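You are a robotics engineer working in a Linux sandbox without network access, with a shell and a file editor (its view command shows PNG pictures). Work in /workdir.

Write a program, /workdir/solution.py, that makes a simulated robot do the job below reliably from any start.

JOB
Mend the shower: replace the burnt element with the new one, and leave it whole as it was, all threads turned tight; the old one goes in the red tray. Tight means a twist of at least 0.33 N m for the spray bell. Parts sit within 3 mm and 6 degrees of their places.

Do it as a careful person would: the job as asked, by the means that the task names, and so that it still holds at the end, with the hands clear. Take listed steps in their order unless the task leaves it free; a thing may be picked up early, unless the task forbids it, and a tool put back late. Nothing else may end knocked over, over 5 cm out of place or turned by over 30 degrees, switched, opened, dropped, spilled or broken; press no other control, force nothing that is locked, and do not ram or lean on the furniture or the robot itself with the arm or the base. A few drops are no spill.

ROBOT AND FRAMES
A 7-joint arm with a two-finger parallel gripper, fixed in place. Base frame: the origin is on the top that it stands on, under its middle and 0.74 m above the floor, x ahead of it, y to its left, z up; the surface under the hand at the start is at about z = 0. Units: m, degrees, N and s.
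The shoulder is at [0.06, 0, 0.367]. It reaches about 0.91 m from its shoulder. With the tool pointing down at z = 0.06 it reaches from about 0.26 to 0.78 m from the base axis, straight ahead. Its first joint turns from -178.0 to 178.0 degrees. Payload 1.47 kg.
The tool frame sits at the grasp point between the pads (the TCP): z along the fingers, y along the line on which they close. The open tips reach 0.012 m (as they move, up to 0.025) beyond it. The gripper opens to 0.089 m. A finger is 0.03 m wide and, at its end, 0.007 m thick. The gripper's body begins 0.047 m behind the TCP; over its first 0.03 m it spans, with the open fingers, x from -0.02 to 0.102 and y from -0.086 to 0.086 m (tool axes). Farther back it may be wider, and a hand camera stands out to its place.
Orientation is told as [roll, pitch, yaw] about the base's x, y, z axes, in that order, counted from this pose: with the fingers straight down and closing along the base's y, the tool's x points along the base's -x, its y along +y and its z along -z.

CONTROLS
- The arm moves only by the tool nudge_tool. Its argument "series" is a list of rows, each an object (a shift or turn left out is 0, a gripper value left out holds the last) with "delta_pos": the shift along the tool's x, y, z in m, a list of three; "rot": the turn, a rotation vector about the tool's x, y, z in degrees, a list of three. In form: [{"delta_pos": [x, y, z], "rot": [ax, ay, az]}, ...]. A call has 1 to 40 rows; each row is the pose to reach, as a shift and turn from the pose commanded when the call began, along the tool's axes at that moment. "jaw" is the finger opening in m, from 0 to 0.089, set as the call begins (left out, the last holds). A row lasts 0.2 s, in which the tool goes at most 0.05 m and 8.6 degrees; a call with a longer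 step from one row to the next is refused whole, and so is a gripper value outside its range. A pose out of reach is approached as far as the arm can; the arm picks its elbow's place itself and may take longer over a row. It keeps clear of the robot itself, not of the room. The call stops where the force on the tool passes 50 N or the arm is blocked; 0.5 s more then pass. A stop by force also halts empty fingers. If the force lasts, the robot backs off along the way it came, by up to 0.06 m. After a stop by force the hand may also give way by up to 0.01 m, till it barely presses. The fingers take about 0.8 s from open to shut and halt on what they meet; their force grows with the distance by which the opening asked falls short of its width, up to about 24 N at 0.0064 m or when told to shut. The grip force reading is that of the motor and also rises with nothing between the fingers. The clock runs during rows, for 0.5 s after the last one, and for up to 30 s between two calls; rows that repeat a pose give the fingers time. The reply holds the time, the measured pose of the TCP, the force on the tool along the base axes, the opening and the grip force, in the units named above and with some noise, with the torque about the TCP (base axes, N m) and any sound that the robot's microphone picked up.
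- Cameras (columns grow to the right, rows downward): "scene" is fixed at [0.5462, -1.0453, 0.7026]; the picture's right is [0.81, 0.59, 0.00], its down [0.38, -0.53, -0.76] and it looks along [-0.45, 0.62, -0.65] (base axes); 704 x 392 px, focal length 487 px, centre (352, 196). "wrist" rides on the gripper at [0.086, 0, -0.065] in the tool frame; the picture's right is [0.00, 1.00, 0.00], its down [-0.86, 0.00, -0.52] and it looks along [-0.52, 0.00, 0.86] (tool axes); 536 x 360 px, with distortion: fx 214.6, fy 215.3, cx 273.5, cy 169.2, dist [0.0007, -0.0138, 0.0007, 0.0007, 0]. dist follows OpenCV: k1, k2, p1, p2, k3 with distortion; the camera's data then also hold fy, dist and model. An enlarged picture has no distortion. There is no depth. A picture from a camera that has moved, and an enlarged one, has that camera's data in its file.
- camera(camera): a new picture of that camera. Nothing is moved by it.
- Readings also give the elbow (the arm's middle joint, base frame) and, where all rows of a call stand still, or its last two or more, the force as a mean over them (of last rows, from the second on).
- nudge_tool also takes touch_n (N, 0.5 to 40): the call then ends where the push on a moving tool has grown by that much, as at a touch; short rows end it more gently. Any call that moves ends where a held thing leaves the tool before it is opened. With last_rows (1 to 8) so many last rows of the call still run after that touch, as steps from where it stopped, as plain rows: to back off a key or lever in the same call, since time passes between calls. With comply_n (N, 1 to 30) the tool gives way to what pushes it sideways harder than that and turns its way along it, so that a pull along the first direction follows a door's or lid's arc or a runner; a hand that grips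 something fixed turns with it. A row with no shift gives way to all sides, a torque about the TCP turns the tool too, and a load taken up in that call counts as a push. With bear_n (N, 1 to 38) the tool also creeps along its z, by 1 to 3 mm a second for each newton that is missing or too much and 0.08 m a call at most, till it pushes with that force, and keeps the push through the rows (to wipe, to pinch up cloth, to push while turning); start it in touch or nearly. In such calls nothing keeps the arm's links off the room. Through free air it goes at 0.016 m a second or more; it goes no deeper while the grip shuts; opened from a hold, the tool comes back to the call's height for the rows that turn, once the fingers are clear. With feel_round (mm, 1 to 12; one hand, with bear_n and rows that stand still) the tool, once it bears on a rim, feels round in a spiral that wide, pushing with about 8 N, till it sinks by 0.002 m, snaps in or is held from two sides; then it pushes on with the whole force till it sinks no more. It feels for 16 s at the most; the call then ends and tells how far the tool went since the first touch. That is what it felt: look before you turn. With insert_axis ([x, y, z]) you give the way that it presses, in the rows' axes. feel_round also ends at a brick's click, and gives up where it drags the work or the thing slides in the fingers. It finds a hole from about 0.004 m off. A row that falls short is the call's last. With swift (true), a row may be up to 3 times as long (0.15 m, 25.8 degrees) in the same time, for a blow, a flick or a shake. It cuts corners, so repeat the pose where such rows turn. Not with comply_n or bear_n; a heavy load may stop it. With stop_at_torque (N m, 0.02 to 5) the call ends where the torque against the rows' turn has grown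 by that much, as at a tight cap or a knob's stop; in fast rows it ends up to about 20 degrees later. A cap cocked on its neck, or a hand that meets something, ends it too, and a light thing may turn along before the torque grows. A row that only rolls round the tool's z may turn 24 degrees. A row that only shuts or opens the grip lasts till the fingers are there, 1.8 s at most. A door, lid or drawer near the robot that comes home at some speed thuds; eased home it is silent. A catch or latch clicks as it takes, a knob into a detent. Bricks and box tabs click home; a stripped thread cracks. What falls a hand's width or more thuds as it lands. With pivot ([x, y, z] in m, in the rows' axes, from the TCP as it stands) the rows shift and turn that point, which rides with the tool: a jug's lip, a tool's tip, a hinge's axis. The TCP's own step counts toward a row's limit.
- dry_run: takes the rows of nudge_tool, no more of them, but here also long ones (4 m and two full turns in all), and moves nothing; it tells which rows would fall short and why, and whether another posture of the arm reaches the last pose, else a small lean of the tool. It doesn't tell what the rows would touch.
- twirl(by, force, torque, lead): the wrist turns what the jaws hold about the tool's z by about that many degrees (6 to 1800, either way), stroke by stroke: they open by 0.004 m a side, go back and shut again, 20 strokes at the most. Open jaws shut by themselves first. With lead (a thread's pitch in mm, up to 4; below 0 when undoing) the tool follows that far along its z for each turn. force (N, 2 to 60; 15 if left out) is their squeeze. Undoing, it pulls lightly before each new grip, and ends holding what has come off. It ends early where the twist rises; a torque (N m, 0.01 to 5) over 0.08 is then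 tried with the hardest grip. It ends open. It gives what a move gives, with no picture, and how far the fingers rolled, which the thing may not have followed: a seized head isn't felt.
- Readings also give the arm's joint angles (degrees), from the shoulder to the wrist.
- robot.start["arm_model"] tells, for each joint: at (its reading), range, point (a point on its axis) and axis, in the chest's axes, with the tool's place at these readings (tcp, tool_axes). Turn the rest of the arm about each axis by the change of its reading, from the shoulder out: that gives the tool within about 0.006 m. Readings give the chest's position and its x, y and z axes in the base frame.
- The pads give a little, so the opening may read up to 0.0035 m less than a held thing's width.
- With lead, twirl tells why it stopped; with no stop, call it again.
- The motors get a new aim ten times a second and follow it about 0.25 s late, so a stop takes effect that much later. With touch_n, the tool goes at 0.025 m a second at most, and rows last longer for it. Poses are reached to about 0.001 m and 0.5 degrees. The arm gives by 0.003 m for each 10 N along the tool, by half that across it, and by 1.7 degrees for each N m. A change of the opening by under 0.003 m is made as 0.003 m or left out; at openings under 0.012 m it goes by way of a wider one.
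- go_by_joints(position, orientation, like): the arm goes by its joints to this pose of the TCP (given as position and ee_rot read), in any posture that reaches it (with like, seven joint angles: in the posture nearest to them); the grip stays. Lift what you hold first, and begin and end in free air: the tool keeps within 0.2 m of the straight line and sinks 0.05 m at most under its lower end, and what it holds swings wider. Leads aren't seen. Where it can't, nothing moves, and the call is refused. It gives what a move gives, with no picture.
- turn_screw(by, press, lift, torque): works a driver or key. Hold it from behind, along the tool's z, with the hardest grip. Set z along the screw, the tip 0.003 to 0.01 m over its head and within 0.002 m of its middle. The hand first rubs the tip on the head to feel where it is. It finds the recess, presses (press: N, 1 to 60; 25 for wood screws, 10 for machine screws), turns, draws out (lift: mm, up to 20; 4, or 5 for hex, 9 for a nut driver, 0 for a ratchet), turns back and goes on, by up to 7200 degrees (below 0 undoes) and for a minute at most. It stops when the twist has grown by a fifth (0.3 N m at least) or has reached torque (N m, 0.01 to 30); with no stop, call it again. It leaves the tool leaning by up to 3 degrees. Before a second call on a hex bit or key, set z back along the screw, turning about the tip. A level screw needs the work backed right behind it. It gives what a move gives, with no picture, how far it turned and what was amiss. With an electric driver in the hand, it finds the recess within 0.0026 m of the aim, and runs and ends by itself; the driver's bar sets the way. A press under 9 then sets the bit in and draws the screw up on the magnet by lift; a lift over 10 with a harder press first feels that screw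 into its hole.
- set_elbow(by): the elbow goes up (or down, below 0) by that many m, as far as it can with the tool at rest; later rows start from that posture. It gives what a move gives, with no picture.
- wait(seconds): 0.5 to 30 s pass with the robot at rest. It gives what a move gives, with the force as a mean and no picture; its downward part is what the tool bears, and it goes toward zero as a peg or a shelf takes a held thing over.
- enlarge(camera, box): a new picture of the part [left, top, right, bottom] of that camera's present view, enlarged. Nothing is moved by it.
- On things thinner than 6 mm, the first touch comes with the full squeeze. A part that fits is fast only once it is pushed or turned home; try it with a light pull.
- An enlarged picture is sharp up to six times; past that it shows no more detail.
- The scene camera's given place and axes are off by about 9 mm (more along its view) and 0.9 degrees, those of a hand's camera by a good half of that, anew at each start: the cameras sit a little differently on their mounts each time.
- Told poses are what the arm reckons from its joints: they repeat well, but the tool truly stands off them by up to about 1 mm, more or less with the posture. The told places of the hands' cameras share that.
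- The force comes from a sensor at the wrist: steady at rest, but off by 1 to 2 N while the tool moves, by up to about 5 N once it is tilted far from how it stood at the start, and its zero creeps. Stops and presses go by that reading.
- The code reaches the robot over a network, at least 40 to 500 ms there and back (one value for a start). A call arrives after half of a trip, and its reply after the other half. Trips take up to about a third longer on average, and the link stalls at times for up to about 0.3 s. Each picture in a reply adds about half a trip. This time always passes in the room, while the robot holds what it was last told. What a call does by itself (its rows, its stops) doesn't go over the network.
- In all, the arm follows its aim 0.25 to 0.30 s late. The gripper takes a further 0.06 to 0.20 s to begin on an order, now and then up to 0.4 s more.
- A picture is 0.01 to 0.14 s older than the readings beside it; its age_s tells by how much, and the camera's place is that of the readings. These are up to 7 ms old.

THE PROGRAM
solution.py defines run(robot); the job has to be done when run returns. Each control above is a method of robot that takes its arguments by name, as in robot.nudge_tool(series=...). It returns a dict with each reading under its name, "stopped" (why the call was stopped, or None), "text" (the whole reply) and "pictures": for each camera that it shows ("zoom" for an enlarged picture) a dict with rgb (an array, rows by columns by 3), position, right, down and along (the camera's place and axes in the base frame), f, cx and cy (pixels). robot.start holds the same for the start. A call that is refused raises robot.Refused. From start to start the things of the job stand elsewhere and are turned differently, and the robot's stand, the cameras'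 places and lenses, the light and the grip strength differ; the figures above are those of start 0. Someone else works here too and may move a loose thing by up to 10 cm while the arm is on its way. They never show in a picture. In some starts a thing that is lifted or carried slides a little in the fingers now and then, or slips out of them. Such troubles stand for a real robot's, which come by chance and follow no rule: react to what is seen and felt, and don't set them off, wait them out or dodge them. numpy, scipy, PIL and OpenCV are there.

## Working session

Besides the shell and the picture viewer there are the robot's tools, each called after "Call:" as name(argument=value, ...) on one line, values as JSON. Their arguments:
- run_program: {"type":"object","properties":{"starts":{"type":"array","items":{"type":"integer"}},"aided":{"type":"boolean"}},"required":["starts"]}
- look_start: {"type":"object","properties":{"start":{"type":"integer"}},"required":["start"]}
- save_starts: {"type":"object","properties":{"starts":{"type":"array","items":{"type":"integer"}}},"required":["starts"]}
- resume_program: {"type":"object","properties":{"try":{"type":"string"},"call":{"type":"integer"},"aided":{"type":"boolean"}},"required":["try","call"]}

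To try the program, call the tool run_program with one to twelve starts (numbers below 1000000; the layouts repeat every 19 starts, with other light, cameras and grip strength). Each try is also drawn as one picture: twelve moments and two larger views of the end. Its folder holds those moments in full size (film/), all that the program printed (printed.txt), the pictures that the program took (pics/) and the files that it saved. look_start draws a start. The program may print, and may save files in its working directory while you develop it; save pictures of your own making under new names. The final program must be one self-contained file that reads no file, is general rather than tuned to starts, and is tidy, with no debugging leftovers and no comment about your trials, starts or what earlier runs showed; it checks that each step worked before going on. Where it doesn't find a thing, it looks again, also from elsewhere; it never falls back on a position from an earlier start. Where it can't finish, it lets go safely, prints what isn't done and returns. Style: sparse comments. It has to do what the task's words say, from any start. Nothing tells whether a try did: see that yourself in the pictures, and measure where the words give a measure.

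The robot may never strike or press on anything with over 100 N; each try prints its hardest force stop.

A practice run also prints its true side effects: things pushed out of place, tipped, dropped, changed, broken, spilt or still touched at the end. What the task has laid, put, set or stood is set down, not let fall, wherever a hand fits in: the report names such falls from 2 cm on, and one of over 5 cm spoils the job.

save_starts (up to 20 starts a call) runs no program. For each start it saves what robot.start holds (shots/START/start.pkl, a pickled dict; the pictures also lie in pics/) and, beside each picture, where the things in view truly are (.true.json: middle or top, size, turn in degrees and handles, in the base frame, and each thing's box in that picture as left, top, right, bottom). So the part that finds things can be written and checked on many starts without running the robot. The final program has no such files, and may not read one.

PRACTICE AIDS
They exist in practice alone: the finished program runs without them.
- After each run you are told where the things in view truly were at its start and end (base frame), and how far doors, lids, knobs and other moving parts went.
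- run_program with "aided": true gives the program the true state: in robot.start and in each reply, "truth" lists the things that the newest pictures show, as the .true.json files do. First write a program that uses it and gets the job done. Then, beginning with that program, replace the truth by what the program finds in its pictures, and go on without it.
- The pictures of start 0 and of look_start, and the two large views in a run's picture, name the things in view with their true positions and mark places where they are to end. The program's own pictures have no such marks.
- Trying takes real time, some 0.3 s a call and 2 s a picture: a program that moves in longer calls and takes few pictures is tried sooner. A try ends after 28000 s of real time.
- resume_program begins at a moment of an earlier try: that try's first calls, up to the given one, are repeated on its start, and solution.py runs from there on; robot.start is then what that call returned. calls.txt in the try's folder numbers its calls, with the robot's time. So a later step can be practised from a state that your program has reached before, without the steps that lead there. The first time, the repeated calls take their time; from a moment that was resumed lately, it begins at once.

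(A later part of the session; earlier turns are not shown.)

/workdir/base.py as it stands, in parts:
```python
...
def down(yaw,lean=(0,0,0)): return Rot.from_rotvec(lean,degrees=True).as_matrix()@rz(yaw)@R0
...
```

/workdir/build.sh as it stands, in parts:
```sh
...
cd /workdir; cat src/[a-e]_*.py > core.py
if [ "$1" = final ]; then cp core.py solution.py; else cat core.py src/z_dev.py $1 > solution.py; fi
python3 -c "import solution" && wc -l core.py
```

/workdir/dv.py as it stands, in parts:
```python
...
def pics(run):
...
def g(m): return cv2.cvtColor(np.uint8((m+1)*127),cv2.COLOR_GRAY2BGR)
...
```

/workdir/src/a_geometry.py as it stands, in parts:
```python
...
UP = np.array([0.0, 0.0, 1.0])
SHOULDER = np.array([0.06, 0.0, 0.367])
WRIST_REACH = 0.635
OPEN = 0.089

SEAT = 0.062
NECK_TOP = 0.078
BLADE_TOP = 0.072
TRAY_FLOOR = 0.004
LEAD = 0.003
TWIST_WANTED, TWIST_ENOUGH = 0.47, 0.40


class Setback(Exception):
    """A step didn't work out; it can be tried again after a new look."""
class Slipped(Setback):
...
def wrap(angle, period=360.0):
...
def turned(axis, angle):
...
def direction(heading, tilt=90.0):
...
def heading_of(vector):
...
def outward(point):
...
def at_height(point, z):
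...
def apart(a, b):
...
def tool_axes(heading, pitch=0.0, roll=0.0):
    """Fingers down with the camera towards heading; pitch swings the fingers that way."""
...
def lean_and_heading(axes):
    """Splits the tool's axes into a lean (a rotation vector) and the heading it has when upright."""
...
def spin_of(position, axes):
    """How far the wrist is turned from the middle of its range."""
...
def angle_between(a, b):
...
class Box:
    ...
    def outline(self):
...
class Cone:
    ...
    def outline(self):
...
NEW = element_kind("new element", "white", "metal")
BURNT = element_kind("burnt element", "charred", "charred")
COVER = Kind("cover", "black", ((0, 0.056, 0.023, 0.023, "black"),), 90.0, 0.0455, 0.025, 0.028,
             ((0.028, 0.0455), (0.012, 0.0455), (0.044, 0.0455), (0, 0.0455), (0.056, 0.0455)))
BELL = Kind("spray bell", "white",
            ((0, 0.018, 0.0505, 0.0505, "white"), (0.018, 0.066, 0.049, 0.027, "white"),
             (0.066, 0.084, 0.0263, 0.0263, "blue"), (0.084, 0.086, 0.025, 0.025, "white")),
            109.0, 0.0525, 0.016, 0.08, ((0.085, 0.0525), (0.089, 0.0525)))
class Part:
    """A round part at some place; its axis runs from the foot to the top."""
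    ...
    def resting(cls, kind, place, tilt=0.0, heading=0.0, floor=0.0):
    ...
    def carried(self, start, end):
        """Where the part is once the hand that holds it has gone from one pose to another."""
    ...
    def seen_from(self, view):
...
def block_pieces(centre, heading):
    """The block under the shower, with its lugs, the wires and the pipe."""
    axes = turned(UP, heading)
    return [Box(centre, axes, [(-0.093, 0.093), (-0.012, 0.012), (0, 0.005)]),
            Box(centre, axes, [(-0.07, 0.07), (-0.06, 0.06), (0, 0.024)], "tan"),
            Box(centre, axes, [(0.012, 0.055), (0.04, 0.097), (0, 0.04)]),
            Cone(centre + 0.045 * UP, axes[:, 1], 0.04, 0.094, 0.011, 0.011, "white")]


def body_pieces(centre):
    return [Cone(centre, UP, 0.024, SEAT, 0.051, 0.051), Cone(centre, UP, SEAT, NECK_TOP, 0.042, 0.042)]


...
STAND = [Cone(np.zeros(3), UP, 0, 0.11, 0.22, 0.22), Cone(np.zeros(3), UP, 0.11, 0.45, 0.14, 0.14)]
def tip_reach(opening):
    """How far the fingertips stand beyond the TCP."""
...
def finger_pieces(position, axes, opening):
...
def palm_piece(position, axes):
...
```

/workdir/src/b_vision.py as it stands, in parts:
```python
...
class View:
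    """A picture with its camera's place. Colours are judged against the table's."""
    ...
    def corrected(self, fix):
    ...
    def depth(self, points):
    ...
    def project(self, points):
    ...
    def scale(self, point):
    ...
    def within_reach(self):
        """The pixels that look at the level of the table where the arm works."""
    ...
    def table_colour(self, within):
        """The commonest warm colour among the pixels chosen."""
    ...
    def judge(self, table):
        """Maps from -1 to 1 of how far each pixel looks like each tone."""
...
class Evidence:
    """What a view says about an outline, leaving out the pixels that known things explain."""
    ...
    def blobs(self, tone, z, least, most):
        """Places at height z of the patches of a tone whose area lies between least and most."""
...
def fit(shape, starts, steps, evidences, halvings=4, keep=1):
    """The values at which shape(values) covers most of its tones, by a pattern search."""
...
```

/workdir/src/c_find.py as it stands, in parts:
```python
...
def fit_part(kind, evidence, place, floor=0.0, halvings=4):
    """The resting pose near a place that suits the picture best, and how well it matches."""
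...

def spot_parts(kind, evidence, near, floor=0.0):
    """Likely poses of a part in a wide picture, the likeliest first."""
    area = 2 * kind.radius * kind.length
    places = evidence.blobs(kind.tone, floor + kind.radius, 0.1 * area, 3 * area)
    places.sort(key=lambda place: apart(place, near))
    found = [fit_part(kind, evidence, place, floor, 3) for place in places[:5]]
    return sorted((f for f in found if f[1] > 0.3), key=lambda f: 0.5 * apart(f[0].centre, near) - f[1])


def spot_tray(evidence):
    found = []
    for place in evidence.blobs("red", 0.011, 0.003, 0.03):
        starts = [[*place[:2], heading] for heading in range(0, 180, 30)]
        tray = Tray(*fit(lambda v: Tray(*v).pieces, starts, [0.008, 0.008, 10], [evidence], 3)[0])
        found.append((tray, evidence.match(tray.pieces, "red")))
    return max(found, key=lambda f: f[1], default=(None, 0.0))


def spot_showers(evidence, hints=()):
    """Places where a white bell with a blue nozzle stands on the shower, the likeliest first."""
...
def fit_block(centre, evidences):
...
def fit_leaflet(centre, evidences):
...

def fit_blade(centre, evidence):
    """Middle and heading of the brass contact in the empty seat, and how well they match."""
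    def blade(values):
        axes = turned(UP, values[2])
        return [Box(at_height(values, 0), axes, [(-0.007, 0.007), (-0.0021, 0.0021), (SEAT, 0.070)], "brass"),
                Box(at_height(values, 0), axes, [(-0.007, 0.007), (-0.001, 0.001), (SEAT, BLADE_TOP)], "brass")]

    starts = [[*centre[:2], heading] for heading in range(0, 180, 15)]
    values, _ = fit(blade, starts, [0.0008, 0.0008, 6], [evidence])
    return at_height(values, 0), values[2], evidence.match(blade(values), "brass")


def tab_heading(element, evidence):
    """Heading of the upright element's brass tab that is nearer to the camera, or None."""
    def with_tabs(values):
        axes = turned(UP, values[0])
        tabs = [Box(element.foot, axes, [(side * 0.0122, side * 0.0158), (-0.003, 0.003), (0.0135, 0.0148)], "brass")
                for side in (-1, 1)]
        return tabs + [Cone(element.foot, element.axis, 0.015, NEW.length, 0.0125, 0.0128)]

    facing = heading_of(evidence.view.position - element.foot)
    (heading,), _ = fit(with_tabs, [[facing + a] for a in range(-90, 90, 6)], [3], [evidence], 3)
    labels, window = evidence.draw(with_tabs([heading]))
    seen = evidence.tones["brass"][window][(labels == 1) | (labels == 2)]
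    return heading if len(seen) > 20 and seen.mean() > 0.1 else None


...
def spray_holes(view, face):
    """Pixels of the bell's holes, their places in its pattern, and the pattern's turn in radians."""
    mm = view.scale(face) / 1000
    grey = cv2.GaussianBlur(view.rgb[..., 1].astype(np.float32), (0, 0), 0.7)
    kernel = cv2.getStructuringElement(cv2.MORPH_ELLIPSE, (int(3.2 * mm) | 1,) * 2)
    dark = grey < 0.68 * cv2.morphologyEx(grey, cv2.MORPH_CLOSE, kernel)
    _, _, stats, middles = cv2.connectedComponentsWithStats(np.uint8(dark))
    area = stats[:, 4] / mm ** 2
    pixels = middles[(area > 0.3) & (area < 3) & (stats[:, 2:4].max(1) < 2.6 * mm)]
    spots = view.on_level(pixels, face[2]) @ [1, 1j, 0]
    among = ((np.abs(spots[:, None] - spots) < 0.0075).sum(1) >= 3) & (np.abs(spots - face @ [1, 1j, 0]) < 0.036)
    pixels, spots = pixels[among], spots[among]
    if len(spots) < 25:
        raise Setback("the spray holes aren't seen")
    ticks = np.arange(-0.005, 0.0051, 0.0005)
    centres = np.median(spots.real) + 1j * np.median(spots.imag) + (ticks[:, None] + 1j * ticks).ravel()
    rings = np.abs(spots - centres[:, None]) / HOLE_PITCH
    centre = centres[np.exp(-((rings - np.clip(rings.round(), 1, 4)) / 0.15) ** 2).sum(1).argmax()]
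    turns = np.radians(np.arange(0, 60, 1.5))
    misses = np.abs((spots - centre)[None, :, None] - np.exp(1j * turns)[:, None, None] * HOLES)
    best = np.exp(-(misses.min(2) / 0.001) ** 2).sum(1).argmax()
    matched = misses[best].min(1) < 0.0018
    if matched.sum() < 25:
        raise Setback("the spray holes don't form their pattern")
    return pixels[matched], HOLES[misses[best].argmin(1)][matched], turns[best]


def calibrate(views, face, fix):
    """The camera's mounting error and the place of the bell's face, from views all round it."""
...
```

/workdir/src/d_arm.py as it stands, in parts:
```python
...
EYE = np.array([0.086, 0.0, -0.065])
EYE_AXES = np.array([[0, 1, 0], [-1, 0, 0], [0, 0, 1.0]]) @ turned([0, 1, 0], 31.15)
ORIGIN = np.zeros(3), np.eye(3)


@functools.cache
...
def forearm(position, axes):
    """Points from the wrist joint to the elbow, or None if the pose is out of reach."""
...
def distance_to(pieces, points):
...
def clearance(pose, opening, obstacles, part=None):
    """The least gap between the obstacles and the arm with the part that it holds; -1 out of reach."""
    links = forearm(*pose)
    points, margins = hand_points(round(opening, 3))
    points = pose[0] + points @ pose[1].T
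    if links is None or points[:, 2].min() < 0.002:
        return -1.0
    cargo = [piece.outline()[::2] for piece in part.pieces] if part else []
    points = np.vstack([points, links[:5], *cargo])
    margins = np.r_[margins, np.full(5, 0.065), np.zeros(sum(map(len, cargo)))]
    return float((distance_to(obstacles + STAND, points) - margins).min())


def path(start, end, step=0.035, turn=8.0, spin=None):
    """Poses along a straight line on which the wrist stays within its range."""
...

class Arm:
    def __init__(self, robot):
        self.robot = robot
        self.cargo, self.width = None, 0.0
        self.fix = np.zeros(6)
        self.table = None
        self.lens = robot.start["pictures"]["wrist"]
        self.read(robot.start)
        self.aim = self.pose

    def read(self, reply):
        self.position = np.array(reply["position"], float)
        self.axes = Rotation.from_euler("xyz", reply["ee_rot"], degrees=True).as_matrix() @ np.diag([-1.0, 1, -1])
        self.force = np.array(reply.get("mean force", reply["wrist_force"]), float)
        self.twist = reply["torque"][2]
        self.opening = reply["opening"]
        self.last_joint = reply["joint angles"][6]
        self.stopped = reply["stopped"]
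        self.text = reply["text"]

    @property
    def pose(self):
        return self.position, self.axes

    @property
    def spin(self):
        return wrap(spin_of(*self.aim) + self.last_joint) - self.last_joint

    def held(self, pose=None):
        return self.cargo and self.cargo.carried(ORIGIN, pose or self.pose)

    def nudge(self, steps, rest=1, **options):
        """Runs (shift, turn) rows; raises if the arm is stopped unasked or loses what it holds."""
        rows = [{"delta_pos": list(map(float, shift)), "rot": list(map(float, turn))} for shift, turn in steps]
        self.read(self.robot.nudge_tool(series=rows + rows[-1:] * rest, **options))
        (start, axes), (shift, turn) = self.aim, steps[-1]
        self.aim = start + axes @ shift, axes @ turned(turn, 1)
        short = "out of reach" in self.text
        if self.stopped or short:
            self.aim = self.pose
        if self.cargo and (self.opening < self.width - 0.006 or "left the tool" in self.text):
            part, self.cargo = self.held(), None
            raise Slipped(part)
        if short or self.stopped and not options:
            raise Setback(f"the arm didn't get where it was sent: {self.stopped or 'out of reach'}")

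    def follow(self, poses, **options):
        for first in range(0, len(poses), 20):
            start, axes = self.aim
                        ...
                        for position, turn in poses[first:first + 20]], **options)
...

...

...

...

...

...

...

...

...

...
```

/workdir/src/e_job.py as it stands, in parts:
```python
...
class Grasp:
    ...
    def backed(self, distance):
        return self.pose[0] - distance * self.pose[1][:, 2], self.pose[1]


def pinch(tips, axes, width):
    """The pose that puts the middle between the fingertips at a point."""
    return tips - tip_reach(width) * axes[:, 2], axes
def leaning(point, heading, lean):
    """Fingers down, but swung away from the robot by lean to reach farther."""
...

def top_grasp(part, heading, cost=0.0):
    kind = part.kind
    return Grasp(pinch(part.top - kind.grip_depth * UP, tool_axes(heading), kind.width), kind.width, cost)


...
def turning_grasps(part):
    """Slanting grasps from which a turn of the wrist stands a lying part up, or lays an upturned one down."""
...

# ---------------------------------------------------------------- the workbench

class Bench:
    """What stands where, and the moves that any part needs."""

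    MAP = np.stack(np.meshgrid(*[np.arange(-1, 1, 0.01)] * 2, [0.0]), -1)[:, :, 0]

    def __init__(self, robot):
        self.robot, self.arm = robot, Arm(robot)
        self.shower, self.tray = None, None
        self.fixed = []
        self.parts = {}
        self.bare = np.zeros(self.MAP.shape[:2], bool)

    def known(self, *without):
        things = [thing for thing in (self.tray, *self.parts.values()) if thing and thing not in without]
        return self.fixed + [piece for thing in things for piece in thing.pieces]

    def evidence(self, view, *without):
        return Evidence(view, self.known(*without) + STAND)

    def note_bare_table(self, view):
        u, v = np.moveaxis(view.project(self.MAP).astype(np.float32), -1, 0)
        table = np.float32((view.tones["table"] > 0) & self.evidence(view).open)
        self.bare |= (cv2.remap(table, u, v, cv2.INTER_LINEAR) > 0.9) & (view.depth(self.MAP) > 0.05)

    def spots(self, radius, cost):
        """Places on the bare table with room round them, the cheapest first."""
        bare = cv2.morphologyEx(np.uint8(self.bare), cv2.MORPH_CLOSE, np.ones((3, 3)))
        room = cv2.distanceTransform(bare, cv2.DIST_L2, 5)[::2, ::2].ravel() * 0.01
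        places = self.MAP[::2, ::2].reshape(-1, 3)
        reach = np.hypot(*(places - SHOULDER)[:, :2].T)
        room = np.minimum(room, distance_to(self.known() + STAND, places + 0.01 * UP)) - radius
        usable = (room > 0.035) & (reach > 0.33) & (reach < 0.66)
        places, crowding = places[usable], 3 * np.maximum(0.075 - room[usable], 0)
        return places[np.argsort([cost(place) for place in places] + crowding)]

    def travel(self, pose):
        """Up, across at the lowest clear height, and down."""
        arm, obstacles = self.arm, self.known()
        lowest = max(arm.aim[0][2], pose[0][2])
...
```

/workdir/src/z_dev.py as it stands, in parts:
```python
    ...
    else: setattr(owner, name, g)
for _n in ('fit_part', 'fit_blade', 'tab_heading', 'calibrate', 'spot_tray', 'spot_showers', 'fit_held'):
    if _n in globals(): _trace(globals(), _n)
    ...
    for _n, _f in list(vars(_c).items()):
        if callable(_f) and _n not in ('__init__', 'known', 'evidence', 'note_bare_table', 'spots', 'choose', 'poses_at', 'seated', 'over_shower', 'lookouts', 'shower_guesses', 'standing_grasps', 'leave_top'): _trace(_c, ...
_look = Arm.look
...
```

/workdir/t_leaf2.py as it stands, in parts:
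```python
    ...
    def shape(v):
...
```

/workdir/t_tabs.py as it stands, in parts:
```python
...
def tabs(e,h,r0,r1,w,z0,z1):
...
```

```bash
cd /workdir && cp -r src old/src_014 && python3 - <<'E'
import re
def sub(f,a,b,n=1):
    s=open(f).read(); assert s.count(a)>=1,(f,a); open(f,'w').write(s.replace(a,b) if n==0 else s.replace(a,b,n))
A,B,C,D='src/a_geometry.py','src/b_vision.py','src/c_find.py','src/d_arm.py'
sub(A,"""SEAT = 0.062
NECK_TOP = 0.078
BLADE_TOP = 0.072
TRAY_FLOOR = 0.004
LEAD = 0.003
TWIST_WANTED, TWIST_ENOUGH = 0.47, 0.40
""","""SLIDE = 0.012       # room left under a carried part, in case it slides in the fingers

TRAY_FLOOR, BLOCK_TOP, SEAT, BLADE_TOP, NECK_TOP = 0.004, 0.024, 0.062, 0.072, 0.078
LEAD = 0.003        # of the bell's thread, a turn
STROKE = 280.0      # degrees that the wrist turns the bell in one grip
TWIST_WANTED, TWIST_ENOUGH = 0.46, 0.38
""")
sub(A,"OPEN = 0.089\n\n","OPEN = 0.089\n")
sub(A,"""(-0.06, 0.06), (0, 0.024)], "tan")""","""(-0.06, 0.06), (0, BLOCK_TOP)], "tan")""")
sub(A,"Cone(centre, UP, 0.024, SEAT,","Cone(centre, UP, BLOCK_TOP, SEAT,")
sub(C,"""def spot_tray(evidence):
    found = []
    for place in evidence.blobs("red", 0.011, 0.003, 0.03):""",'''def fit_slide(part, evidence):
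    """The held part, moved along its axis to where the picture shows it."""
    def slid(values):
        return Part(part.kind, part.centre - values[0] * part.axis, part.axis)

    starts = np.arange(0, part.kind.grip_depth, 0.002)[:, None]
    return slid(fit(lambda v: slid(v).seen_from(evidence.view), starts, [0.001], [evidence], 2)[0])


def spot_tray(evidence, hints=()):
    found = []
    for place in [*hints, *evidence.blobs("red", 0.011, 0.002, 0.03)]:''')
sub(C,"""[(side * 0.0122, side * 0.0158), (-0.003, 0.003), (0.0135, 0.0148)], "brass")""","""[(side * 0.0112, side * 0.0145), (-0.0024, 0.0024), (0.0135, 0.0142)], "brass")""")
sub(C,"0.015, NEW.length, 0.0125, 0.0128)]","0.0165, NEW.length, 0.012, 0.0128)]")
sub(C,'''"""Heading of the upright element's brass tab that is nearer to the camera, or None."""''','''"""Heading of the line through the upright element's brass tabs."""''')
sub(C,"""    return heading if len(seen) > 20 and seen.mean() > 0.1 else None
""","""    if len(seen) < 20 or seen.mean() < 0:
        raise Setback("the element's tabs aren't seen")
    return heading
""")
sub(C,'''"""Middle and heading of the brass contact in the empty seat, and how well they match."""''','''"""Heading of the brass contact in the empty seat."""''')
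sub(C,"def fit_blade(","def blade_heading(")
sub(C,"""    return at_height(values, 0), values[2], evidence.match(blade(values), "brass")
""","""    if evidence.match(blade(values), "brass") < 0.5:
        raise Setback("the contact in the seat isn't seen")
    return values[2]
""")
sub(C,"dark = grey < 0.68 *","dark = grey < 0.8 *")
sub(C,"ticks = np.arange(-0.005, 0.0051, 0.0005)","ticks = np.arange(-0.008, 0.0081, 0.0005)")
sub(D,"cargo = [piece.outline()[::2] for piece in part.pieces] if part else []","cargo = [piece.outline()[::2] - SLIDE * UP for piece in part.pieces] if part else []")
s=open(D).read(); s=s[:s.index("class Arm:")]+'''class Arm:
    """The robot's moves. The aim is the pose last commanded; the cargo is the held part in the tool frame."""

    def __init__(self, robot):
        self.robot = robot
        self.cargo = None
        self.fix = np.zeros(6)
        self.table = None
        self.lens = robot.start["pictures"]["wrist"]
        self.read(robot.start)
        self.aim = self.pose

    def read(self, reply):
        self.position = np.array(reply["position"], float)
        self.axes = Rotation.from_euler("xyz", reply["ee_rot"], degrees=True).as_matrix() @ DOWN
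        self.force = np.array(reply.get("mean force", reply["wrist_force"]), float)
        self.twist = reply["torque"][2]
        self.opening = reply["opening"]
        self.joints = reply["joint angles"]
        self.stopped = reply["stopped"]
        self.text = reply["text"]

    def call(self, control, **arguments):
        try:
            self.read(control(**arguments))
        except self.robot.Refused as refusal:
            raise Setback(f"a move was refused: {refusal}") from None

    @property
    def pose(self):
        return self.position, self.axes

    @property
    def heading(self):
        return lean_and_heading(self.aim[1])[1]

    @property
    def spin(self):
        return wrap(spin_of(*self.aim) + self.joints[6]) - self.joints[6]

    def held(self, pose=None):
        return self.cargo and self.cargo.carried(ORIGIN, pose or self.pose)

    def hold(self, part):
        self.cargo = part.carried(self.pose, ORIGIN)

    def nudge(self, steps, rest=1, **options):
        """Runs (shift, turn) rows; raises if the arm is stopped unasked or loses what it holds."""
        rows = [{"delta_pos": list(map(float, shift)), "rot": list(map(float, turn))} for shift, turn in steps]
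        self.call(self.robot.nudge_tool, series=rows + rows[-1:] * rest, **options)
        (start, axes), (shift, turn) = self.aim, steps[-1]
        way, short = axes @ shift, "out of reach" in self.text
        if "on the row's line" in self.text:
            self.aim = start + way * ((self.position - start) @ way) / (way @ way), axes
        elif self.stopped or short or "bear_n" in options:
            self.aim = self.pose
        else:
            self.aim = start + way, axes @ turned(turn, 1)
        if self.cargo and (self.opening < 0.012 or "left the tool" in self.text):
            part, self.cargo = self.held(), None
            raise Slipped(part)
        if short or self.stopped and not options:
            raise Setback(f"the arm didn't get where it was sent: {self.stopped or 'out of reach'}")

    def follow(self, poses):
        for first in range(0, len(poses), 30):
            start, axes = self.aim
            self.nudge([((position - start) @ axes, Rotation.from_matrix(axes.T @ turn).as_rotvec(degrees=True))
                        for position, turn in poses[first:first + 30]])

    def move(self, pose):
        self.follow(path(self.aim, pose, spin=self.spin))

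    def shift(self, vector, step=0.02, rest=1, **options):
        count = min(int(np.linalg.norm(vector) / step) + 1, 40 - rest)
        self.nudge([(vector @ self.aim[1] * i / count, np.zeros(3)) for i in range(1, count + 1)], rest, **options)

    def feel(self, vector, force=3.0):
        """Goes on by the vector till something is touched; tells whether it was."""
        self.shift(vector, 0.003, rest=0, touch_n=force)
        return bool(self.stopped)

    def roll(self, angle, per_row=20.0, lead=0.0, **options):
        """Turns clockwise as seen from above, sinking by the lead with each turn."""
        count = int(abs(angle) / per_row) + 1
        self.nudge([(UP * lead * a / 360, UP * a) for a in np.arange(1, count + 1) * angle / count], **options)

    def unwind(self):
        """Brings a wrist that has flipped over back to its usual posture, high above everything."""
        if self.joints[5] < -30:
            heading = outward(self.position)
            place = at_height(SHOULDER + 0.45 * direction(heading), 0.42)
            self.shift((0.36 - self.position[2]) * UP, 0.035)
            self.call(self.robot.go_by_joints, position=place.tolist(), like=[heading, 0, 0, 110, 0, 70, 0],
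                      orientation=Rotation.from_matrix(tool_axes(heading) @ DOWN).as_euler("xyz", degrees=True).tolist())
            self.aim = self.pose

    def jaw(self, opening):
        self.cargo = None
        if abs(opening - self.opening) > 0.002:
            self.shift(np.zeros(3), rest=0, jaw=float(np.clip(opening, 0, OPEN)))

    def grip(self, part, width):
        self.jaw(0)
        if abs(self.opening - width) > 0.004:
            self.jaw(max(width, self.opening) + 0.02)
            raise Setback(f"the fingers didn't close on the {part.kind.name}")
        across = self.axes[:, 1]
        self.hold(Part(part.kind, part.centre - across * ((part.centre - self.position) @ across), part.axis))

    def view(self, picture):
        axes = np.array([picture[name] for name in ("right", "down", "along")], float)
        hand = finger_pieces(*self.pose, self.opening) + [palm_piece(*self.pose)]
        return View(picture, self.position + EYE @ EYE_AXES.T @ axes, axes, hand).corrected(self.fix)

    def look(self, point=None, size=None):
        """The wrist camera's whole view, or the part round a point that is size metres high."""
        whole = np.array(self.lens["rgb"].shape[1::-1])
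        low, high = np.zeros(2), whole
        if point is not None:
            eye = View(self.lens, self.position + self.axes @ EYE, EYE_AXES @ self.axes.T).corrected(self.fix)
            half = np.minimum(size / 2 * eye.scale(point) * whole / whole[1], whole / 2)
            middle = np.clip(eye.project(point), half, whole - half)
            low, high = middle - half, middle + half
        reply = self.robot.enlarge(camera="wrist", box=[int(round(x)) for x in (*low, *high)])
        view = self.view(reply["pictures"]["zoom"])
        return view if self.table is None else view.judge(self.table)


def scene_view(picture):
    view = View(picture, picture["position"], [picture[name] for name in ("right", "down", "along")])
    return view.judge(view.table_colour(view.within_reach()))


'''
s=s.replace("ORIGIN = np.zeros(3), np.eye(3)\n","ORIGIN = np.zeros(3), np.eye(3)\nDOWN = np.diag([-1.0, 1.0, -1.0])\n")
open(D,'w').write(s)

E_='src/e_job.py'
s=open(E_).read()
head=s[:s.index("# ---------------------------------------------------------------- the workbench")]
head=head.replace('''def top_grasp(part, heading, cost=0.0):
    kind = part.kind
    return Grasp(pinch(part.top - kind.grip_depth * UP, tool_axes(heading), kind.width), kind.width, cost)
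''','''def top_grasp(part, heading):
    kind = part.kind
    return Grasp(pinch(part.top - kind.grip_depth * UP, tool_axes(heading), kind.width), kind.width, 0.0)


def standing_grasps(part):
    return [top_grasp(part, outward(part.centre) + spin) for spin in range(-120, 121, 30)]
''').replace('''        return self.pose[0] - distance * self.pose[1][:, 2], self.pose[1]
''','''        return self.pose[0] - distance * self.pose[1][:, 2], self.pose[1]

    def near(self, other):
        return apart(self.pose[0], other.pose[0]) < 0.008 and angle_between(self.pose[1], other.pose[1]) < 6
''')
open(E_,'w').write(head+'''# ---------------------------------------------------------------- the workbench

class Bench:
    """What stands where, and the moves that any part needs."""

    MAP = np.stack(np.meshgrid(*[np.arange(-1, 1, 0.01)] * 2, [0.0]), -1)[:, :, 0]

    def __init__(self, robot):
        self.arm = Arm(robot)
        self.shower, self.tray = None, None
        self.fixed, self.parts = [], {}
        self.bare = np.zeros(self.MAP.shape[:2], bool)
        self.closeup = None

    def known(self, *without):
        things = [thing for thing in (self.tray, *self.parts.values()) if thing and thing not in without]
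        return self.fixed + [piece for thing in things for piece in thing.pieces]

    def evidence(self, view, *without):
        """The view less the known things; block and tray stay in, since parts may lie on them."""
        pieces = [piece for piece in self.known(*without) if piece.tone not in ("tan", "red")]
        return Evidence(view, pieces + STAND + (self.arm.held().pieces if self.arm.cargo else []))

    def floor_at(self, place):
        floors = {"tan": BLOCK_TOP, "red": TRAY_FLOOR}
        return next((floors[piece.tone] for piece in self.known()
                     if piece.tone in floors and piece.distance(at_height(place, 0.011)) < -0.004), 0.0)

    def on_shower(self, part):
        return apart(part.centre, self.shower) < 0.04

    def note_bare_table(self, view):
        u, v = np.moveaxis(view.project(self.MAP).astype(np.float32), -1, 0)
        table = np.float32((view.tones["table"] > 0) & self.evidence(view).open)
        self.bare |= (cv2.remap(table, u, v, cv2.INTER_LINEAR) > 0.9) & (view.depth(self.MAP) > 0.05)

    def note_moved_parts(self, view):
        for kind, part in list(self.parts.items()):
            evidence = self.evidence(view, part)
            if not self.on_shower(part) and evidence.match(part.seen_from(view), kind.tone) < 0.2:
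                moved = [seen for seen, match in spot_parts(kind, evidence, part.centre, 0.14) if match > 0.6]
                self.parts[kind] = moved[0] if moved else part

    def spots(self, radius, cost):
        """Places on the bare table with room round them, the cheapest first."""
        bare = cv2.morphologyEx(np.uint8(self.bare), cv2.MORPH_CLOSE, np.ones((3, 3)))
        room = cv2.distanceTransform(bare, cv2.DIST_L2, 5)[::2, ::2].ravel() * 0.01
        places = self.MAP[::2, ::2].reshape(-1, 3)
        reach = np.hypot(*(places - SHOULDER)[:, :2].T)
        room = np.minimum(room, distance_to(self.known() + STAND, places + 0.01 * UP)) - radius
        usable = (room > 0.035) & (reach > 0.33) & (reach < 0.66)
        places, crowding = places[usable], 3 * np.maximum(0.075 - room[usable], 0)
        return places[np.argsort([cost(place) for place in places] + crowding)]

    def travel(self, pose):
        """Up, across at the lowest clear height, and down."""
        arm, obstacles = self.arm, self.known()
        if not arm.cargo:
            arm.unwind()
        lowest = max(arm.aim[0][2], pose[0][2])
        for height in np.arange(lowest, max(lowest, 0.42) + 0.005, 0.01):
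            above = at_height(arm.aim[0], height), arm.aim[1]
            across = path(above, (at_height(pose[0], height), pose[1]), 0.03, spin=arm.spin)
            gaps = (clearance(p, arm.opening, obstacles, arm.held(p)) for p in across)
            if all(gap > 0.012 or gap == -1 for gap in gaps):
                break
        rise = path(arm.aim, above) if height > arm.aim[0][2] + 0.002 else []
        sink = path(across[-1], pose, 0.025) if height > pose[0][2] else []
        arm.follow(rise + across + sink)

    def hover(self, point, distance):
        """Goes where the wrist camera has an open view of a point; tells whether there is such a place."""
        options = []
        for spin, lean, extra in itertools.product(range(-135, 136, 45), (0, 15, 30, 45), (0, 0.06, 0.18)):
            axes = leaning(point, outward(point) + spin, lean)
            pose = point - (distance + extra) * axes[:, 2], axes
            if clearance(pose, OPEN, self.known()) > 0.015:
                sight = distance_to(self.fixed + STAND, np.linspace(point, pose[0] + axes @ EYE, 12)[1:]).min()
                options.append((lean / 40 + 6 * extra + abs(spin - self.arm.spin) / 400 + abs(spin) / 400
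                                - 40 * min(sight, 0.04), pose))
        if options:
            self.travel(min(options, key=lambda option: option[0])[1])
            self.arm.jaw(OPEN)
        return bool(options)

    def lookouts(self, place):
        """Wide views of a place, then of the table round it."""
        ring = [at_height(place, 0) + 0.2 * direction(outward(place) + a) for a in (0, 120, 240)]
        for point, distance in [(place, 0.13), (place, 0.28)] + [(point, 0.28) for point in ring]:
            if self.hover(point, distance):
                view = self.arm.look()
                self.note_moved_parts(view)
                self.note_bare_table(view)
                yield view

    def inspect(self, part):
        """The part's pose from a close-up, or None if it isn't there."""
        view = self.arm.look(part.centre, 2.2 * max(part.kind.length, 2 * part.kind.radius))
        self.closeup = self.evidence(view, self.parts.get(part.kind))
        seen, match = fit_part(part.kind, self.closeup, part.centre, self.floor_at(part.centre))
        if match > 0.45:
            self.parts[part.kind] = seen
            return seen
        return None

    def find(self, kind):
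        near = self.parts[kind].centre if kind in self.parts else self.shower
        for view in self.lookouts(at_height(near, kind.length / 2)):
            for guess, _ in spot_parts(kind, self.evidence(view, self.parts.get(kind)), near)[:3]:
                if part := self.inspect(guess):
                    return part
        raise Setback(f"the {kind.name} isn't found")

    def find_tray(self):
        for view in self.lookouts(self.tray.centre if self.tray else self.shower):
            tray, match = spot_tray(self.evidence(view))
            if match > 0.5:
                self.tray = tray
                return
        raise Setback("the red tray isn't found")

    def choose(self, part, grasps, least):
        """The best of the grasps that keep the least gap from other things, or None."""
        obstacles, best = self.known(self.parts.get(part.kind)), (np.inf, None)
        for grasp in sorted(grasps, key=lambda g: g.cost):
            spin = spin_of(*grasp.pose)
            cost = grasp.cost + abs(spin) / 600 + abs(spin - self.arm.spin) / 600
            if cost >= best[0] or abs(spin) > 152:
                continue
            poses = [grasp.pose, grasp.backed(0.025), grasp.backed(0.05)]
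            if grasp.then:
                poses += path(*[(p + 0.05 * UP, axes) for p, axes in (grasp.pose, grasp.then)], turn=25) + [grasp.then]
            gap = min(clearance(grasp.pose, grasp.width, obstacles),
                      *(clearance(pose, grasp.opening, obstacles) for pose in poses))
            cost += 150 * max(0.008 - gap, 0)
            if gap > least and cost < best[0] and clearance(grasp.pose, grasp.width + 0.005, part.pieces) > 0.001:
                best = cost, grasp
        return best[1]

    def close_on(self, part, grasp):
        """From the pose before a grasp: in, shut and check."""
        arm = self.arm
        arm.jaw(grasp.opening)
        near = grasp.backed(part.kind.grip_depth + 0.008)
        arm.move(near)
        if arm.feel(grasp.pose[0] - arm.position, 6):
            raise Setback(f"the fingers met something at the {part.kind.name}")
        arm.grip(part, grasp.width)
        del self.parts[part.kind]

    def take(self, part, grasps, least=0.002):
        """Picks a loose part up, after a last look from just before it."""
        for _ in range(3):
            planned = self.choose(part, grasps(part), least)
            if planned is None:
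                raise Setback(f"the hand can't get at the {part.kind.name}")
            self.travel(planned.backed(0.05))
            earlier, part = part, self.inspect(part)
            if part is None or abs(part.tilt - earlier.tilt) > 30:
                raise Setback(f"the {earlier.kind.name} is no longer where it was seen")
            if grasp := self.choose(part, filter(planned.near, grasps(part)), least / 2):
                self.close_on(part, grasp)
                self.arm.shift(0.03 * UP, 0.012)
                return grasp
        raise Setback(f"the {part.kind.name} keeps moving")

    def let_go(self, back=0.05):
        arm = self.arm
        if arm.cargo:
            self.parts[arm.cargo.kind] = arm.held()
        arm.jaw(arm.opening + 0.018)
        arm.shift(-back * arm.aim[1][:, 2], 0.012)

    def set_down(self, pose):
        """Lowers the held part at a pose of the hand till it rests, lets go and sees how it stands."""
        arm, part = self.arm, self.arm.held(pose)
        self.travel((at_height(pose[0], max(arm.aim[0][2], pose[0][2] + 0.025)), pose[1]))
        touched = arm.feel(pose[0] - arm.aim[0] - 0.012 * UP)
        if not touched or arm.position[2] > pose[0][2] + 0.02:
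            self.bare &= np.linalg.norm(self.MAP - at_height(part.centre, 0), axis=-1) > 0.03
            raise Setback(f"the place for the {part.kind.name} isn't as it was seen")
        self.let_go()
        return self.inspect(part) or self.find(part.kind)

    def pose_at(self, place, turn=0.0, lean=0.0):
        """The pose of the hand that rests the held part at a place, or None if the wrist can't turn so."""
        axes = turned(direction(outward(place) - 90), lean) @ turned(UP, turn) @ self.arm.aim[1]
        part = self.arm.held((np.zeros(3), axes))
        rested = Part.resting(part.kind, place, part.tilt, heading_of(part.axis), self.floor_at(place))
        pose = rested.centre - part.centre, axes
        return pose if abs(spin_of(*pose)) < 150 else None

    def park(self):
        """Sets the held part down on a free spot, out of the way of the others and unturned if that can be."""
        kind = self.arm.cargo.kind

        def cost(place):
            crowding = sum(max(0.11 + kind.radius - apart(place, other.centre), 0) for other in self.parts.values())
            return apart(place, self.shower) + 3 * crowding

        for turn, place in itertools.product((0, 60, -60, 120, -120), self.spots(kind.radius, cost)[:60]):
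            pose = self.pose_at(place, turn)
            if pose and clearance(pose, OPEN, self.known()) > 0.015:
                return self.set_down(pose)
        raise Setback(f"there is no room for the {kind.name}")

    def lay_out(self):
        """Lays the held part where there is room to stand it up."""
        start = self.arm.held()

        def cost(place):
            return apart(place, start.centre) + apart(place, self.shower) + 2 * abs(apart(place, SHOULDER) - 0.5)

        for place, spin in itertools.product(self.spots(start.kind.radius, cost)[:120], (90, -90, 60, -60)):
            pose = self.pose_at(place, outward(place) + spin + 180 - heading_of(start.axis))
            if pose and clearance(pose, OPEN, self.known()) > 0.01:
                part = self.arm.held(pose)
                if self.choose(part, turning_grasps(part), 0.025):
                    return self.set_down(pose)
        raise Setback(f"there is no room to turn the {start.kind.name}")

    def upright(self, kind):
        """Finds a loose part and stands it up if need be."""
        for _ in range(6):
            part = self.find(kind)
            if part.tilt < 30:
                return part
            if self.choose(part, turning_grasps(part), 0.015):
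                landing = self.take(part, turning_grasps, 0.01).then
                self.arm.shift(0.02 * UP)
                self.arm.move((landing[0] + 0.04 * UP, landing[1]))
                self.set_down(landing)
            else:
                self.take(part, loose_grasps)
                self.lay_out()
        raise Setback(f"the {kind.name} won't stand")

    def holds_fast(self):
        """Whether the part in the fingers resists a light pull."""
        arm = self.arm
        before = min(arm.force[2], 0)
        arm.shift(0.004 * UP, rest=2)
        fast = arm.force[2] < before - 4
        if fast:
            arm.shift(-0.004 * UP)
        return fast

    def free_hand(self):
        """After a setback: puts down what is held, and backs away."""
        arm = self.arm
        if arm.cargo and not self.holds_fast():
            try:
                arm.shift(0.03 * UP, 0.012)
                self.park()
            except Slipped:
                raise
            except Setback:
                if arm.cargo:
                    arm.feel(-arm.position[2] * UP)
        if arm.cargo:
            self.let_go()
        else:
            arm.shift(-0.04 * arm.aim[1][:, 2])

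    def attempt(self, step, tries=5):
        """Runs a step till it works; returns None then, or else the last setback."""
        setback = None
        for action in [step, self.free_hand] * tries:
            try:
                action()
                if action == step:
                    return None
            except Setback as trouble:
                setback = trouble if action == step else setback
                if isinstance(trouble, Slipped):
                    self.parts[trouble.part.kind] = trouble.part
        return setback


# ---------------------------------------------------------------- the job

class Repair(Bench):
    def __init__(self, robot):
        super().__init__(robot)
        self.scene = robot.start["pictures"]["scene"]
        self.tops = {}
        self.contact = None

    def seated(self, kind, raised=0.0):
        return Part.resting(kind, self.shower, floor=SEAT + raised)

    def over_shower(self, z, spin=0.0):
        return at_height(self.shower, z), tool_axes(outward(self.shower) + spin)

    def clear_height(self):
        """The height at which the foot of a part is carried over the shower."""
        tops = [part.top[2] for part in self.parts.values() if self.on_shower(part)]
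        return max([NECK_TOP, *tops]) + SLIDE + 0.015

    def shower_guesses(self):
        yield from spot_showers(Evidence(scene_view(self.scene), STAND))[:3]
        arm = self.arm
        first = outward(arm.position)
        for swing in (0, 35, 70, 105, 70, 35, 0, -35, -70, -105):
            heading = np.clip(first + swing, -160, 160)
            arm.move((at_height(SHOULDER + 0.55 * direction(heading), 0.38), tool_axes(heading)))
            view = arm.look()
            yield from spot_showers(Evidence(view.judge(view.table_colour(view.within_reach())), STAND))[:2]

    def face_view(self, z, spin):
        """A close-up of the bell's holes, from another side if the light glares on them."""
        face = self.seated(BELL).top
        for aside in (0, 30, -30):
            self.arm.move(self.over_shower(z, spin + aside))
            view = self.arm.look(face, 0.08)
            with contextlib.suppress(Setback):
                spray_holes(view, face)
                return view
        raise Setback("the spray holes aren't seen")

    def sight_shower(self, guess):
        """Places the shower and sets the wrist camera true on its holes; returns wide views of the bench."""
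        arm, self.shower = self.arm, guess
        arm.move(self.over_shower(0.33, np.clip(arm.spin, -120, 120)))
        view = arm.look()
        arm.table = view.table_colour(view.within_reach())
        places = spot_showers(Evidence(view.judge(arm.table), STAND), [guess])
        self.shower = next((place for place in places if apart(place, guess) < 0.1), guess)
        wide, close = [], []
        for z in (0.33, 0.185):
            for spin in np.array([120, 0, -120]) * (1 if arm.spin > 0 else -1):
                close.append(self.face_view(z, spin))
                if len(wide) < 3:
                    wide.append(arm.look())
            arm.fix, face = calibrate(close, self.seated(BELL).top, arm.fix)
            self.shower = at_height(face, 0)
        return [view.corrected(arm.fix) for view in wide]

    def survey(self):
        arm = self.arm
        arm.jaw(OPEN)
        for guess in self.shower_guesses():
            if forearm(at_height(guess, 0.33), tool_axes(0)) is not None:
                try:
                    views = self.sight_shower(guess)
                except Setback:
                    arm.shift(max(0.33 - arm.position[2], 0) * UP)
                else:
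                    return self.map_bench(views)
        raise Setback("the shower isn't found")

    def map_bench(self, views):
        self.fixed, self.parts = body_pieces(self.shower), {kind: self.seated(kind) for kind in (BURNT, COVER, BELL)}
        self.fixed += block_pieces(self.shower, fit_block(self.shower, [self.evidence(view) for view in views]))
        self.fixed += fit_leaflet(self.shower, [self.evidence(view) for view in views])
        tray, match = max((spot_tray(self.evidence(view)) for view in views), key=lambda found: found[1])
        self.tray = tray if match > 0.5 else None
        found = [f for view in views for f in spot_parts(NEW, self.evidence(view), self.shower)[:1] if f[1] > 0.5]
        if found:
            self.parts[NEW] = max(found, key=lambda f: f[1])[0]
        for view in views:
            self.note_bare_table(view)
        if not self.tray:
            self.find_tray()
        if not found:
            self.find(NEW)

    def touch_top(self, kind, most=0.014):
        """How far above its place the fingertips feel a part's top; infinite if they feel none."""
        arm = self.arm
        level = self.seated(kind).top[2] + tip_reach(0)
        self.travel(self.over_shower(level + most + 0.003, np.clip(arm.spin, -STROKE / 2, STROKE / 2)))
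        arm.jaw(0)
        return arm.position[2] - level if arm.feel(-(most + 0.007) * UP) else np.inf

    def feel_top(self, kind, most=0.014):
        raised = self.touch_top(kind, most)
        self.arm.shift(0.015 * UP)
        return raised

    def grip_seated(self, kind, raised, spin=0.0):
        part = self.parts[kind] = self.seated(kind, raised)
        grasp = top_grasp(part, outward(self.shower) + spin)
        self.travel(grasp.backed(kind.grip_depth + 0.015))
        self.close_on(part, grasp)

    def regrip_bell(self, spin):
        arm = self.arm
        bell = self.parts[BELL] = self.seated(BELL, arm.held().foot[2] - SEAT)
        arm.jaw(0.068)
        arm.roll(arm.spin - spin, 23)
        arm.move(top_grasp(bell, outward(self.shower) + spin).pose)
        arm.grip(bell, BELL.width)
        del self.parts[BELL]

    def unscrew(self):
        for stroke in range(9):
            if not self.holds_fast():
                return
            if stroke:
                self.regrip_bell(-STROKE / 2)
            self.arm.roll(-STROKE, 14, LEAD)
        raise Setback("the spray bell doesn't come loose")

    def take_off(self, kind):
        """Lifts the part off the shower if it is there; tells whether it was."""
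        if not self.on_shower(self.parts[kind]):
            return False
        untouched = kind not in self.tops and kind is not NEW
        raised = self.feel_top(kind, 0.006 if untouched else 0.04)
        if raised == np.inf:
            self.find(kind)
            return False
        self.tops.setdefault(kind, raised)
        self.grip_seated(kind, raised, -STROKE / 2 * (kind is BELL))
        if kind is BELL:
            self.unscrew()
        self.arm.shift(0.012 * UP, 0.003)
        self.arm.shift((self.clear_height() - self.arm.held().foot[2]) * UP, 0.012)
        return True

    def set_aside(self, kind):
        if self.take_off(kind):
            self.park()

    def tray_pose(self):
        for lean, turn in itertools.product(range(0, 46, 5), (0, 45, -45, 90, -90, 135, -135, 180)):
            pose = self.pose_at(self.tray.centre, turn, lean)
            if pose and clearance(pose, 0.045, self.known(self.tray)) > 0.01:
                return pose
        raise Setback("the red tray is out of reach")

    def into_tray(self):
        for _ in range(3):
            pose, believed = self.tray_pose(), self.tray.centre
            self.travel((pose[0] + 0.045 * UP, pose[1]))
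            tray, match = spot_tray(self.evidence(self.arm.look()), [believed])
            if match < 0.3:
                break
            if apart(tray.centre, believed) < 0.015:
                return self.set_down(pose)
            self.tray = tray
        raise Setback("the red tray is no longer where it was seen")

    def burnt_out(self):
        self.find_tray()
        if not self.take_off(BURNT):
            part = self.find(BURNT)
            if self.floor_at(part.centre) == TRAY_FLOOR:
                return
            self.take(part, loose_grasps)
        if self.floor_at(self.into_tray().centre) != TRAY_FLOOR:
            raise Setback("the burnt element doesn't lie in the tray")

    def lower_onto(self, heading, highest):
        """Feels the held part down onto the shower till its foot is under the highest level, and lets go."""
        arm, axes = self.arm, tool_axes(heading)
        self.travel((at_height(self.shower, self.clear_height()) - arm.held((np.zeros(3), axes)).foot, axes))
        arm.hold(fit_slide(arm.held(), Evidence(arm.look(arm.held().centre, 0.1))))
        for z in (NECK_TOP + 0.006, SEAT - 0.006):
            if arm.feel((at_height(self.shower, z) - arm.held().foot) * [0.5, 0.5, 1], 4):
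                break
        if arm.held().foot[2] > highest:
            arm.shift(np.zeros(3), rest=2, bear_n=8, feel_round=4)
        if arm.held().foot[2] > highest:
            raise Setback(f"the {arm.cargo.kind.name} doesn't go down into its place")
        self.let_go(0.03)

    def tab_grasps(self, part):
        heading = tab_heading(part, self.closeup)
        return [top_grasp(part, heading + turn) for turn in (0, 180)]

    def read_contact(self):
        for spin in (0, 60, -60):
            self.travel(self.over_shower(0.125, spin))
            with contextlib.suppress(Setback):
                return blade_heading(self.shower, Evidence(self.arm.look(self.shower + SEAT * UP, 0.05)))
        raise Setback("the contact in the seat isn't seen")

    def press_home(self):
        """Presses on the element's top, ever harder, till it clicks."""
        arm = self.arm
        if self.touch_top(NEW) > 0.004:
            raise Setback("the new element doesn't stand in its seat")
        for _ in range(25):
            arm.shift(np.r_[arm.force[:2] * 0.0002, -0.002], rest=2)
            if (clicked := "snap" in arm.text) or arm.force[2] > 40:
                break
        arm.shift(arm.position - arm.aim[0] + 0.008 * UP, 0.006)
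        if self.feel_top(NEW, 0.004) > self.tops[BURNT] + (0.002 if clicked else 0.0006):
            raise Setback("the new element doesn't click home")

    def element_in(self):
        self.set_aside(NEW)
        if self.contact is None:
            self.contact = self.read_contact()
        self.take(self.upright(NEW), self.tab_grasps)
        ahead = outward(self.shower)
        self.lower_onto(ahead + wrap(self.contact - ahead, 180), SEAT + 0.0055)
        self.press_home()

    def cover_on(self):
        self.set_aside(COVER)
        self.take(self.upright(COVER), standing_grasps)
        ahead = outward(self.shower)
        self.lower_onto(ahead + np.clip(wrap(self.arm.heading - ahead), -150, 150), SEAT + 0.005)
        if self.feel_top(COVER) > self.tops[COVER] + 0.0015:
            raise Setback("the cover doesn't sit in its place")

    def screw_on(self):
        for _ in range(8):
            self.arm.shift(-0.0015 * UP)
            self.arm.roll(STROKE, 8, LEAD, stop_at_torque=0.12)
            if self.arm.stopped:
                return
            self.regrip_bell(STROKE / 2)
        raise Setback("the spray bell's thread doesn't take")

    def tighten(self):
        """Turns the bell on in small steps, reading the twist after each."""
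        arm = self.arm
        for _ in range(3):
            self.regrip_bell(60)
            zero, twist = arm.twist, 0.0
            for _ in range(30):
                arm.roll(2)
                twist = max(twist, arm.twist - zero)
                if twist > TWIST_WANTED:
                    break
            if twist > TWIST_ENOUGH:
                return
        raise Setback("the spray bell doesn't get tight")

    def bell_on(self):
        self.set_aside(BELL)
        self.take(self.upright(BELL), standing_grasps)
        self.lower_onto(outward(self.shower) + STROKE / 2, NECK_TOP - 0.002)
        raised = self.feel_top(BELL, 0.02)
        if raised > 0.013:
            raise Setback("the spray bell doesn't sit on its thread")
        self.grip_seated(BELL, raised, STROKE / 2)
        self.screw_on()
        self.tighten()
        self.let_go(0.03)
        if self.feel_top(BELL, 0.006) > self.tops[BELL] + 0.0015:
            raise Setback("the spray bell has gone on askew")

    def withdraw(self):
        self.arm.shift(max(0.3 - self.arm.position[2], 0) * UP)


def run(robot):
    job = Repair(robot)
    steps = {"find the shower and the parts": job.survey,
             "unscrew the spray bell": lambda: job.set_aside(BELL),
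             "take off the cover": lambda: job.set_aside(COVER),
             "put the burnt element in the red tray": job.burnt_out,
             "press the new element in": job.element_in,
             "put the cover back": job.cover_on,
             "screw the spray bell on tight": job.bell_on}
    for number, step in enumerate(steps.values()):
        if setback := job.attempt(step):
            print(f"Stopped: {setback}. Not done: {', '.join(list(steps)[number:])}.")
            break
    else:
        print("The shower is mended.")
    job.attempt(job.withdraw, 1)
''')
sub(C,'''def spot_parts(kind, evidence, near, floor=0.0):
    """Likely poses of a part in a wide picture, the likeliest first."""
    area = 2 * kind.radius * kind.length
    places = evidence.blobs(kind.tone, floor + kind.radius, 0.1 * area, 3 * area)
    places.sort(key=lambda place: apart(place, near))
    found = [fit_part(kind, evidence, place, floor, 3) for place in places[:5]]
''','''def spot_parts(kind, evidence, near, within=0.6):
    """Likely poses of a part in a wide picture, with how well they match, the likeliest first."""
    area = 2 * kind.radius * kind.length
    places = evidence.blobs(kind.tone, kind.radius, 0.1 * area, 3 * area)
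    places.sort(key=lambda place: apart(place, near))
    found = [fit_part(kind, evidence, place, halvings=3) for place in places[:5] if apart(place, near) < within]
''')
Z='src/z_dev.py'
sub(Z,"('fit_part', 'fit_blade', 'tab_heading', 'calibrate', 'spot_tray', 'spot_showers', 'fit_held')","('fit_part', 'blade_heading', 'tab_heading', 'calibrate', 'spot_tray', 'spot_showers', 'fit_slide')")
sub(Z,"'poses_at', 'seated'","'pose_at', 'floor_at', 'on_shower', 'clear_height', 'note_moved_parts', 'travel', 'attempt', 'seated'")
E
./build.sh && cat > t_slide.py <<'E'
from dv import *
for s in (0,4,6,7,8,9):
    run=f'014_start{s}'; P=pics(run); o=[]
    for n,p in P.items():
        if p['cargo']:
            v=view(run,n,P); f=fit_slide(v.cargo,Evidence(v)); o.append(f"{f.kind.name[:3]} {1000*(v.cargo.centre[2]-f.centre[2]):.1f}")
    print(s,o)
for s in range(12):
    run=f'014_start{s}'; P=pics(run); o=[]
    face=None
    for n,p in list(P.items())[:9]:
        if p['args']:
            v=view(run,n,P)
            try: o.append(len(spray_holes(v,p['args'][0])[0]))
            except Setback as e: o.append('X')
    print(s,o)
E
python3 t_slide.py
```

```text
1412 core.py
0 ['new 0.5', 'new 1.0', 'cov 1.5', 'cov 1.5', 'spr 0.5', 'spr 0.0']
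4 ['new 0.5', 'new 4.0', 'cov 2.0', 'cov 2.0', 'spr 1.5', 'spr 10.0']
6 ['new 0.5', 'new 1.0', 'cov 2.0', 'cov 2.0', 'spr 0.5', 'spr -0.5']
7 ['new 0.0', 'new 0.5', 'cov 2.0', 'cov 2.0', 'spr 0.5', 'spr -1.0']
8 ['new 0.0', 'new 0.5', 'cov 2.5', 'cov 2.5', 'spr 0.5', 'spr -0.5']
9 ['new 0.5', 'new 1.0', 'cov 2.0', 'cov 2.0', 'spr 0.5', 'spr -1.5']
0 [60, 60, 60, 60, 60, 60]
1 [60, 60, 60, 60, 60, 60]
2 [60, 60, 60, 60, 60, 60]
3 [60, 60, 60, 41, 60, 60]
4 [60, 60, 60, 60, 60, 60]
5 [60, 60, 60, 60, 60, 60]
6 [60, 60, 60, 57, 60, 60]
7 [60, 60, 60, 55, 60, 60]
8 [60, 60, 60, 60, 60, 60]
9 [60, 58, 58, 60, 60, 60]
10 [60, 60, 60, 60, 60, 60]
11 [60, 60, 60, 60, 60, 60]
```

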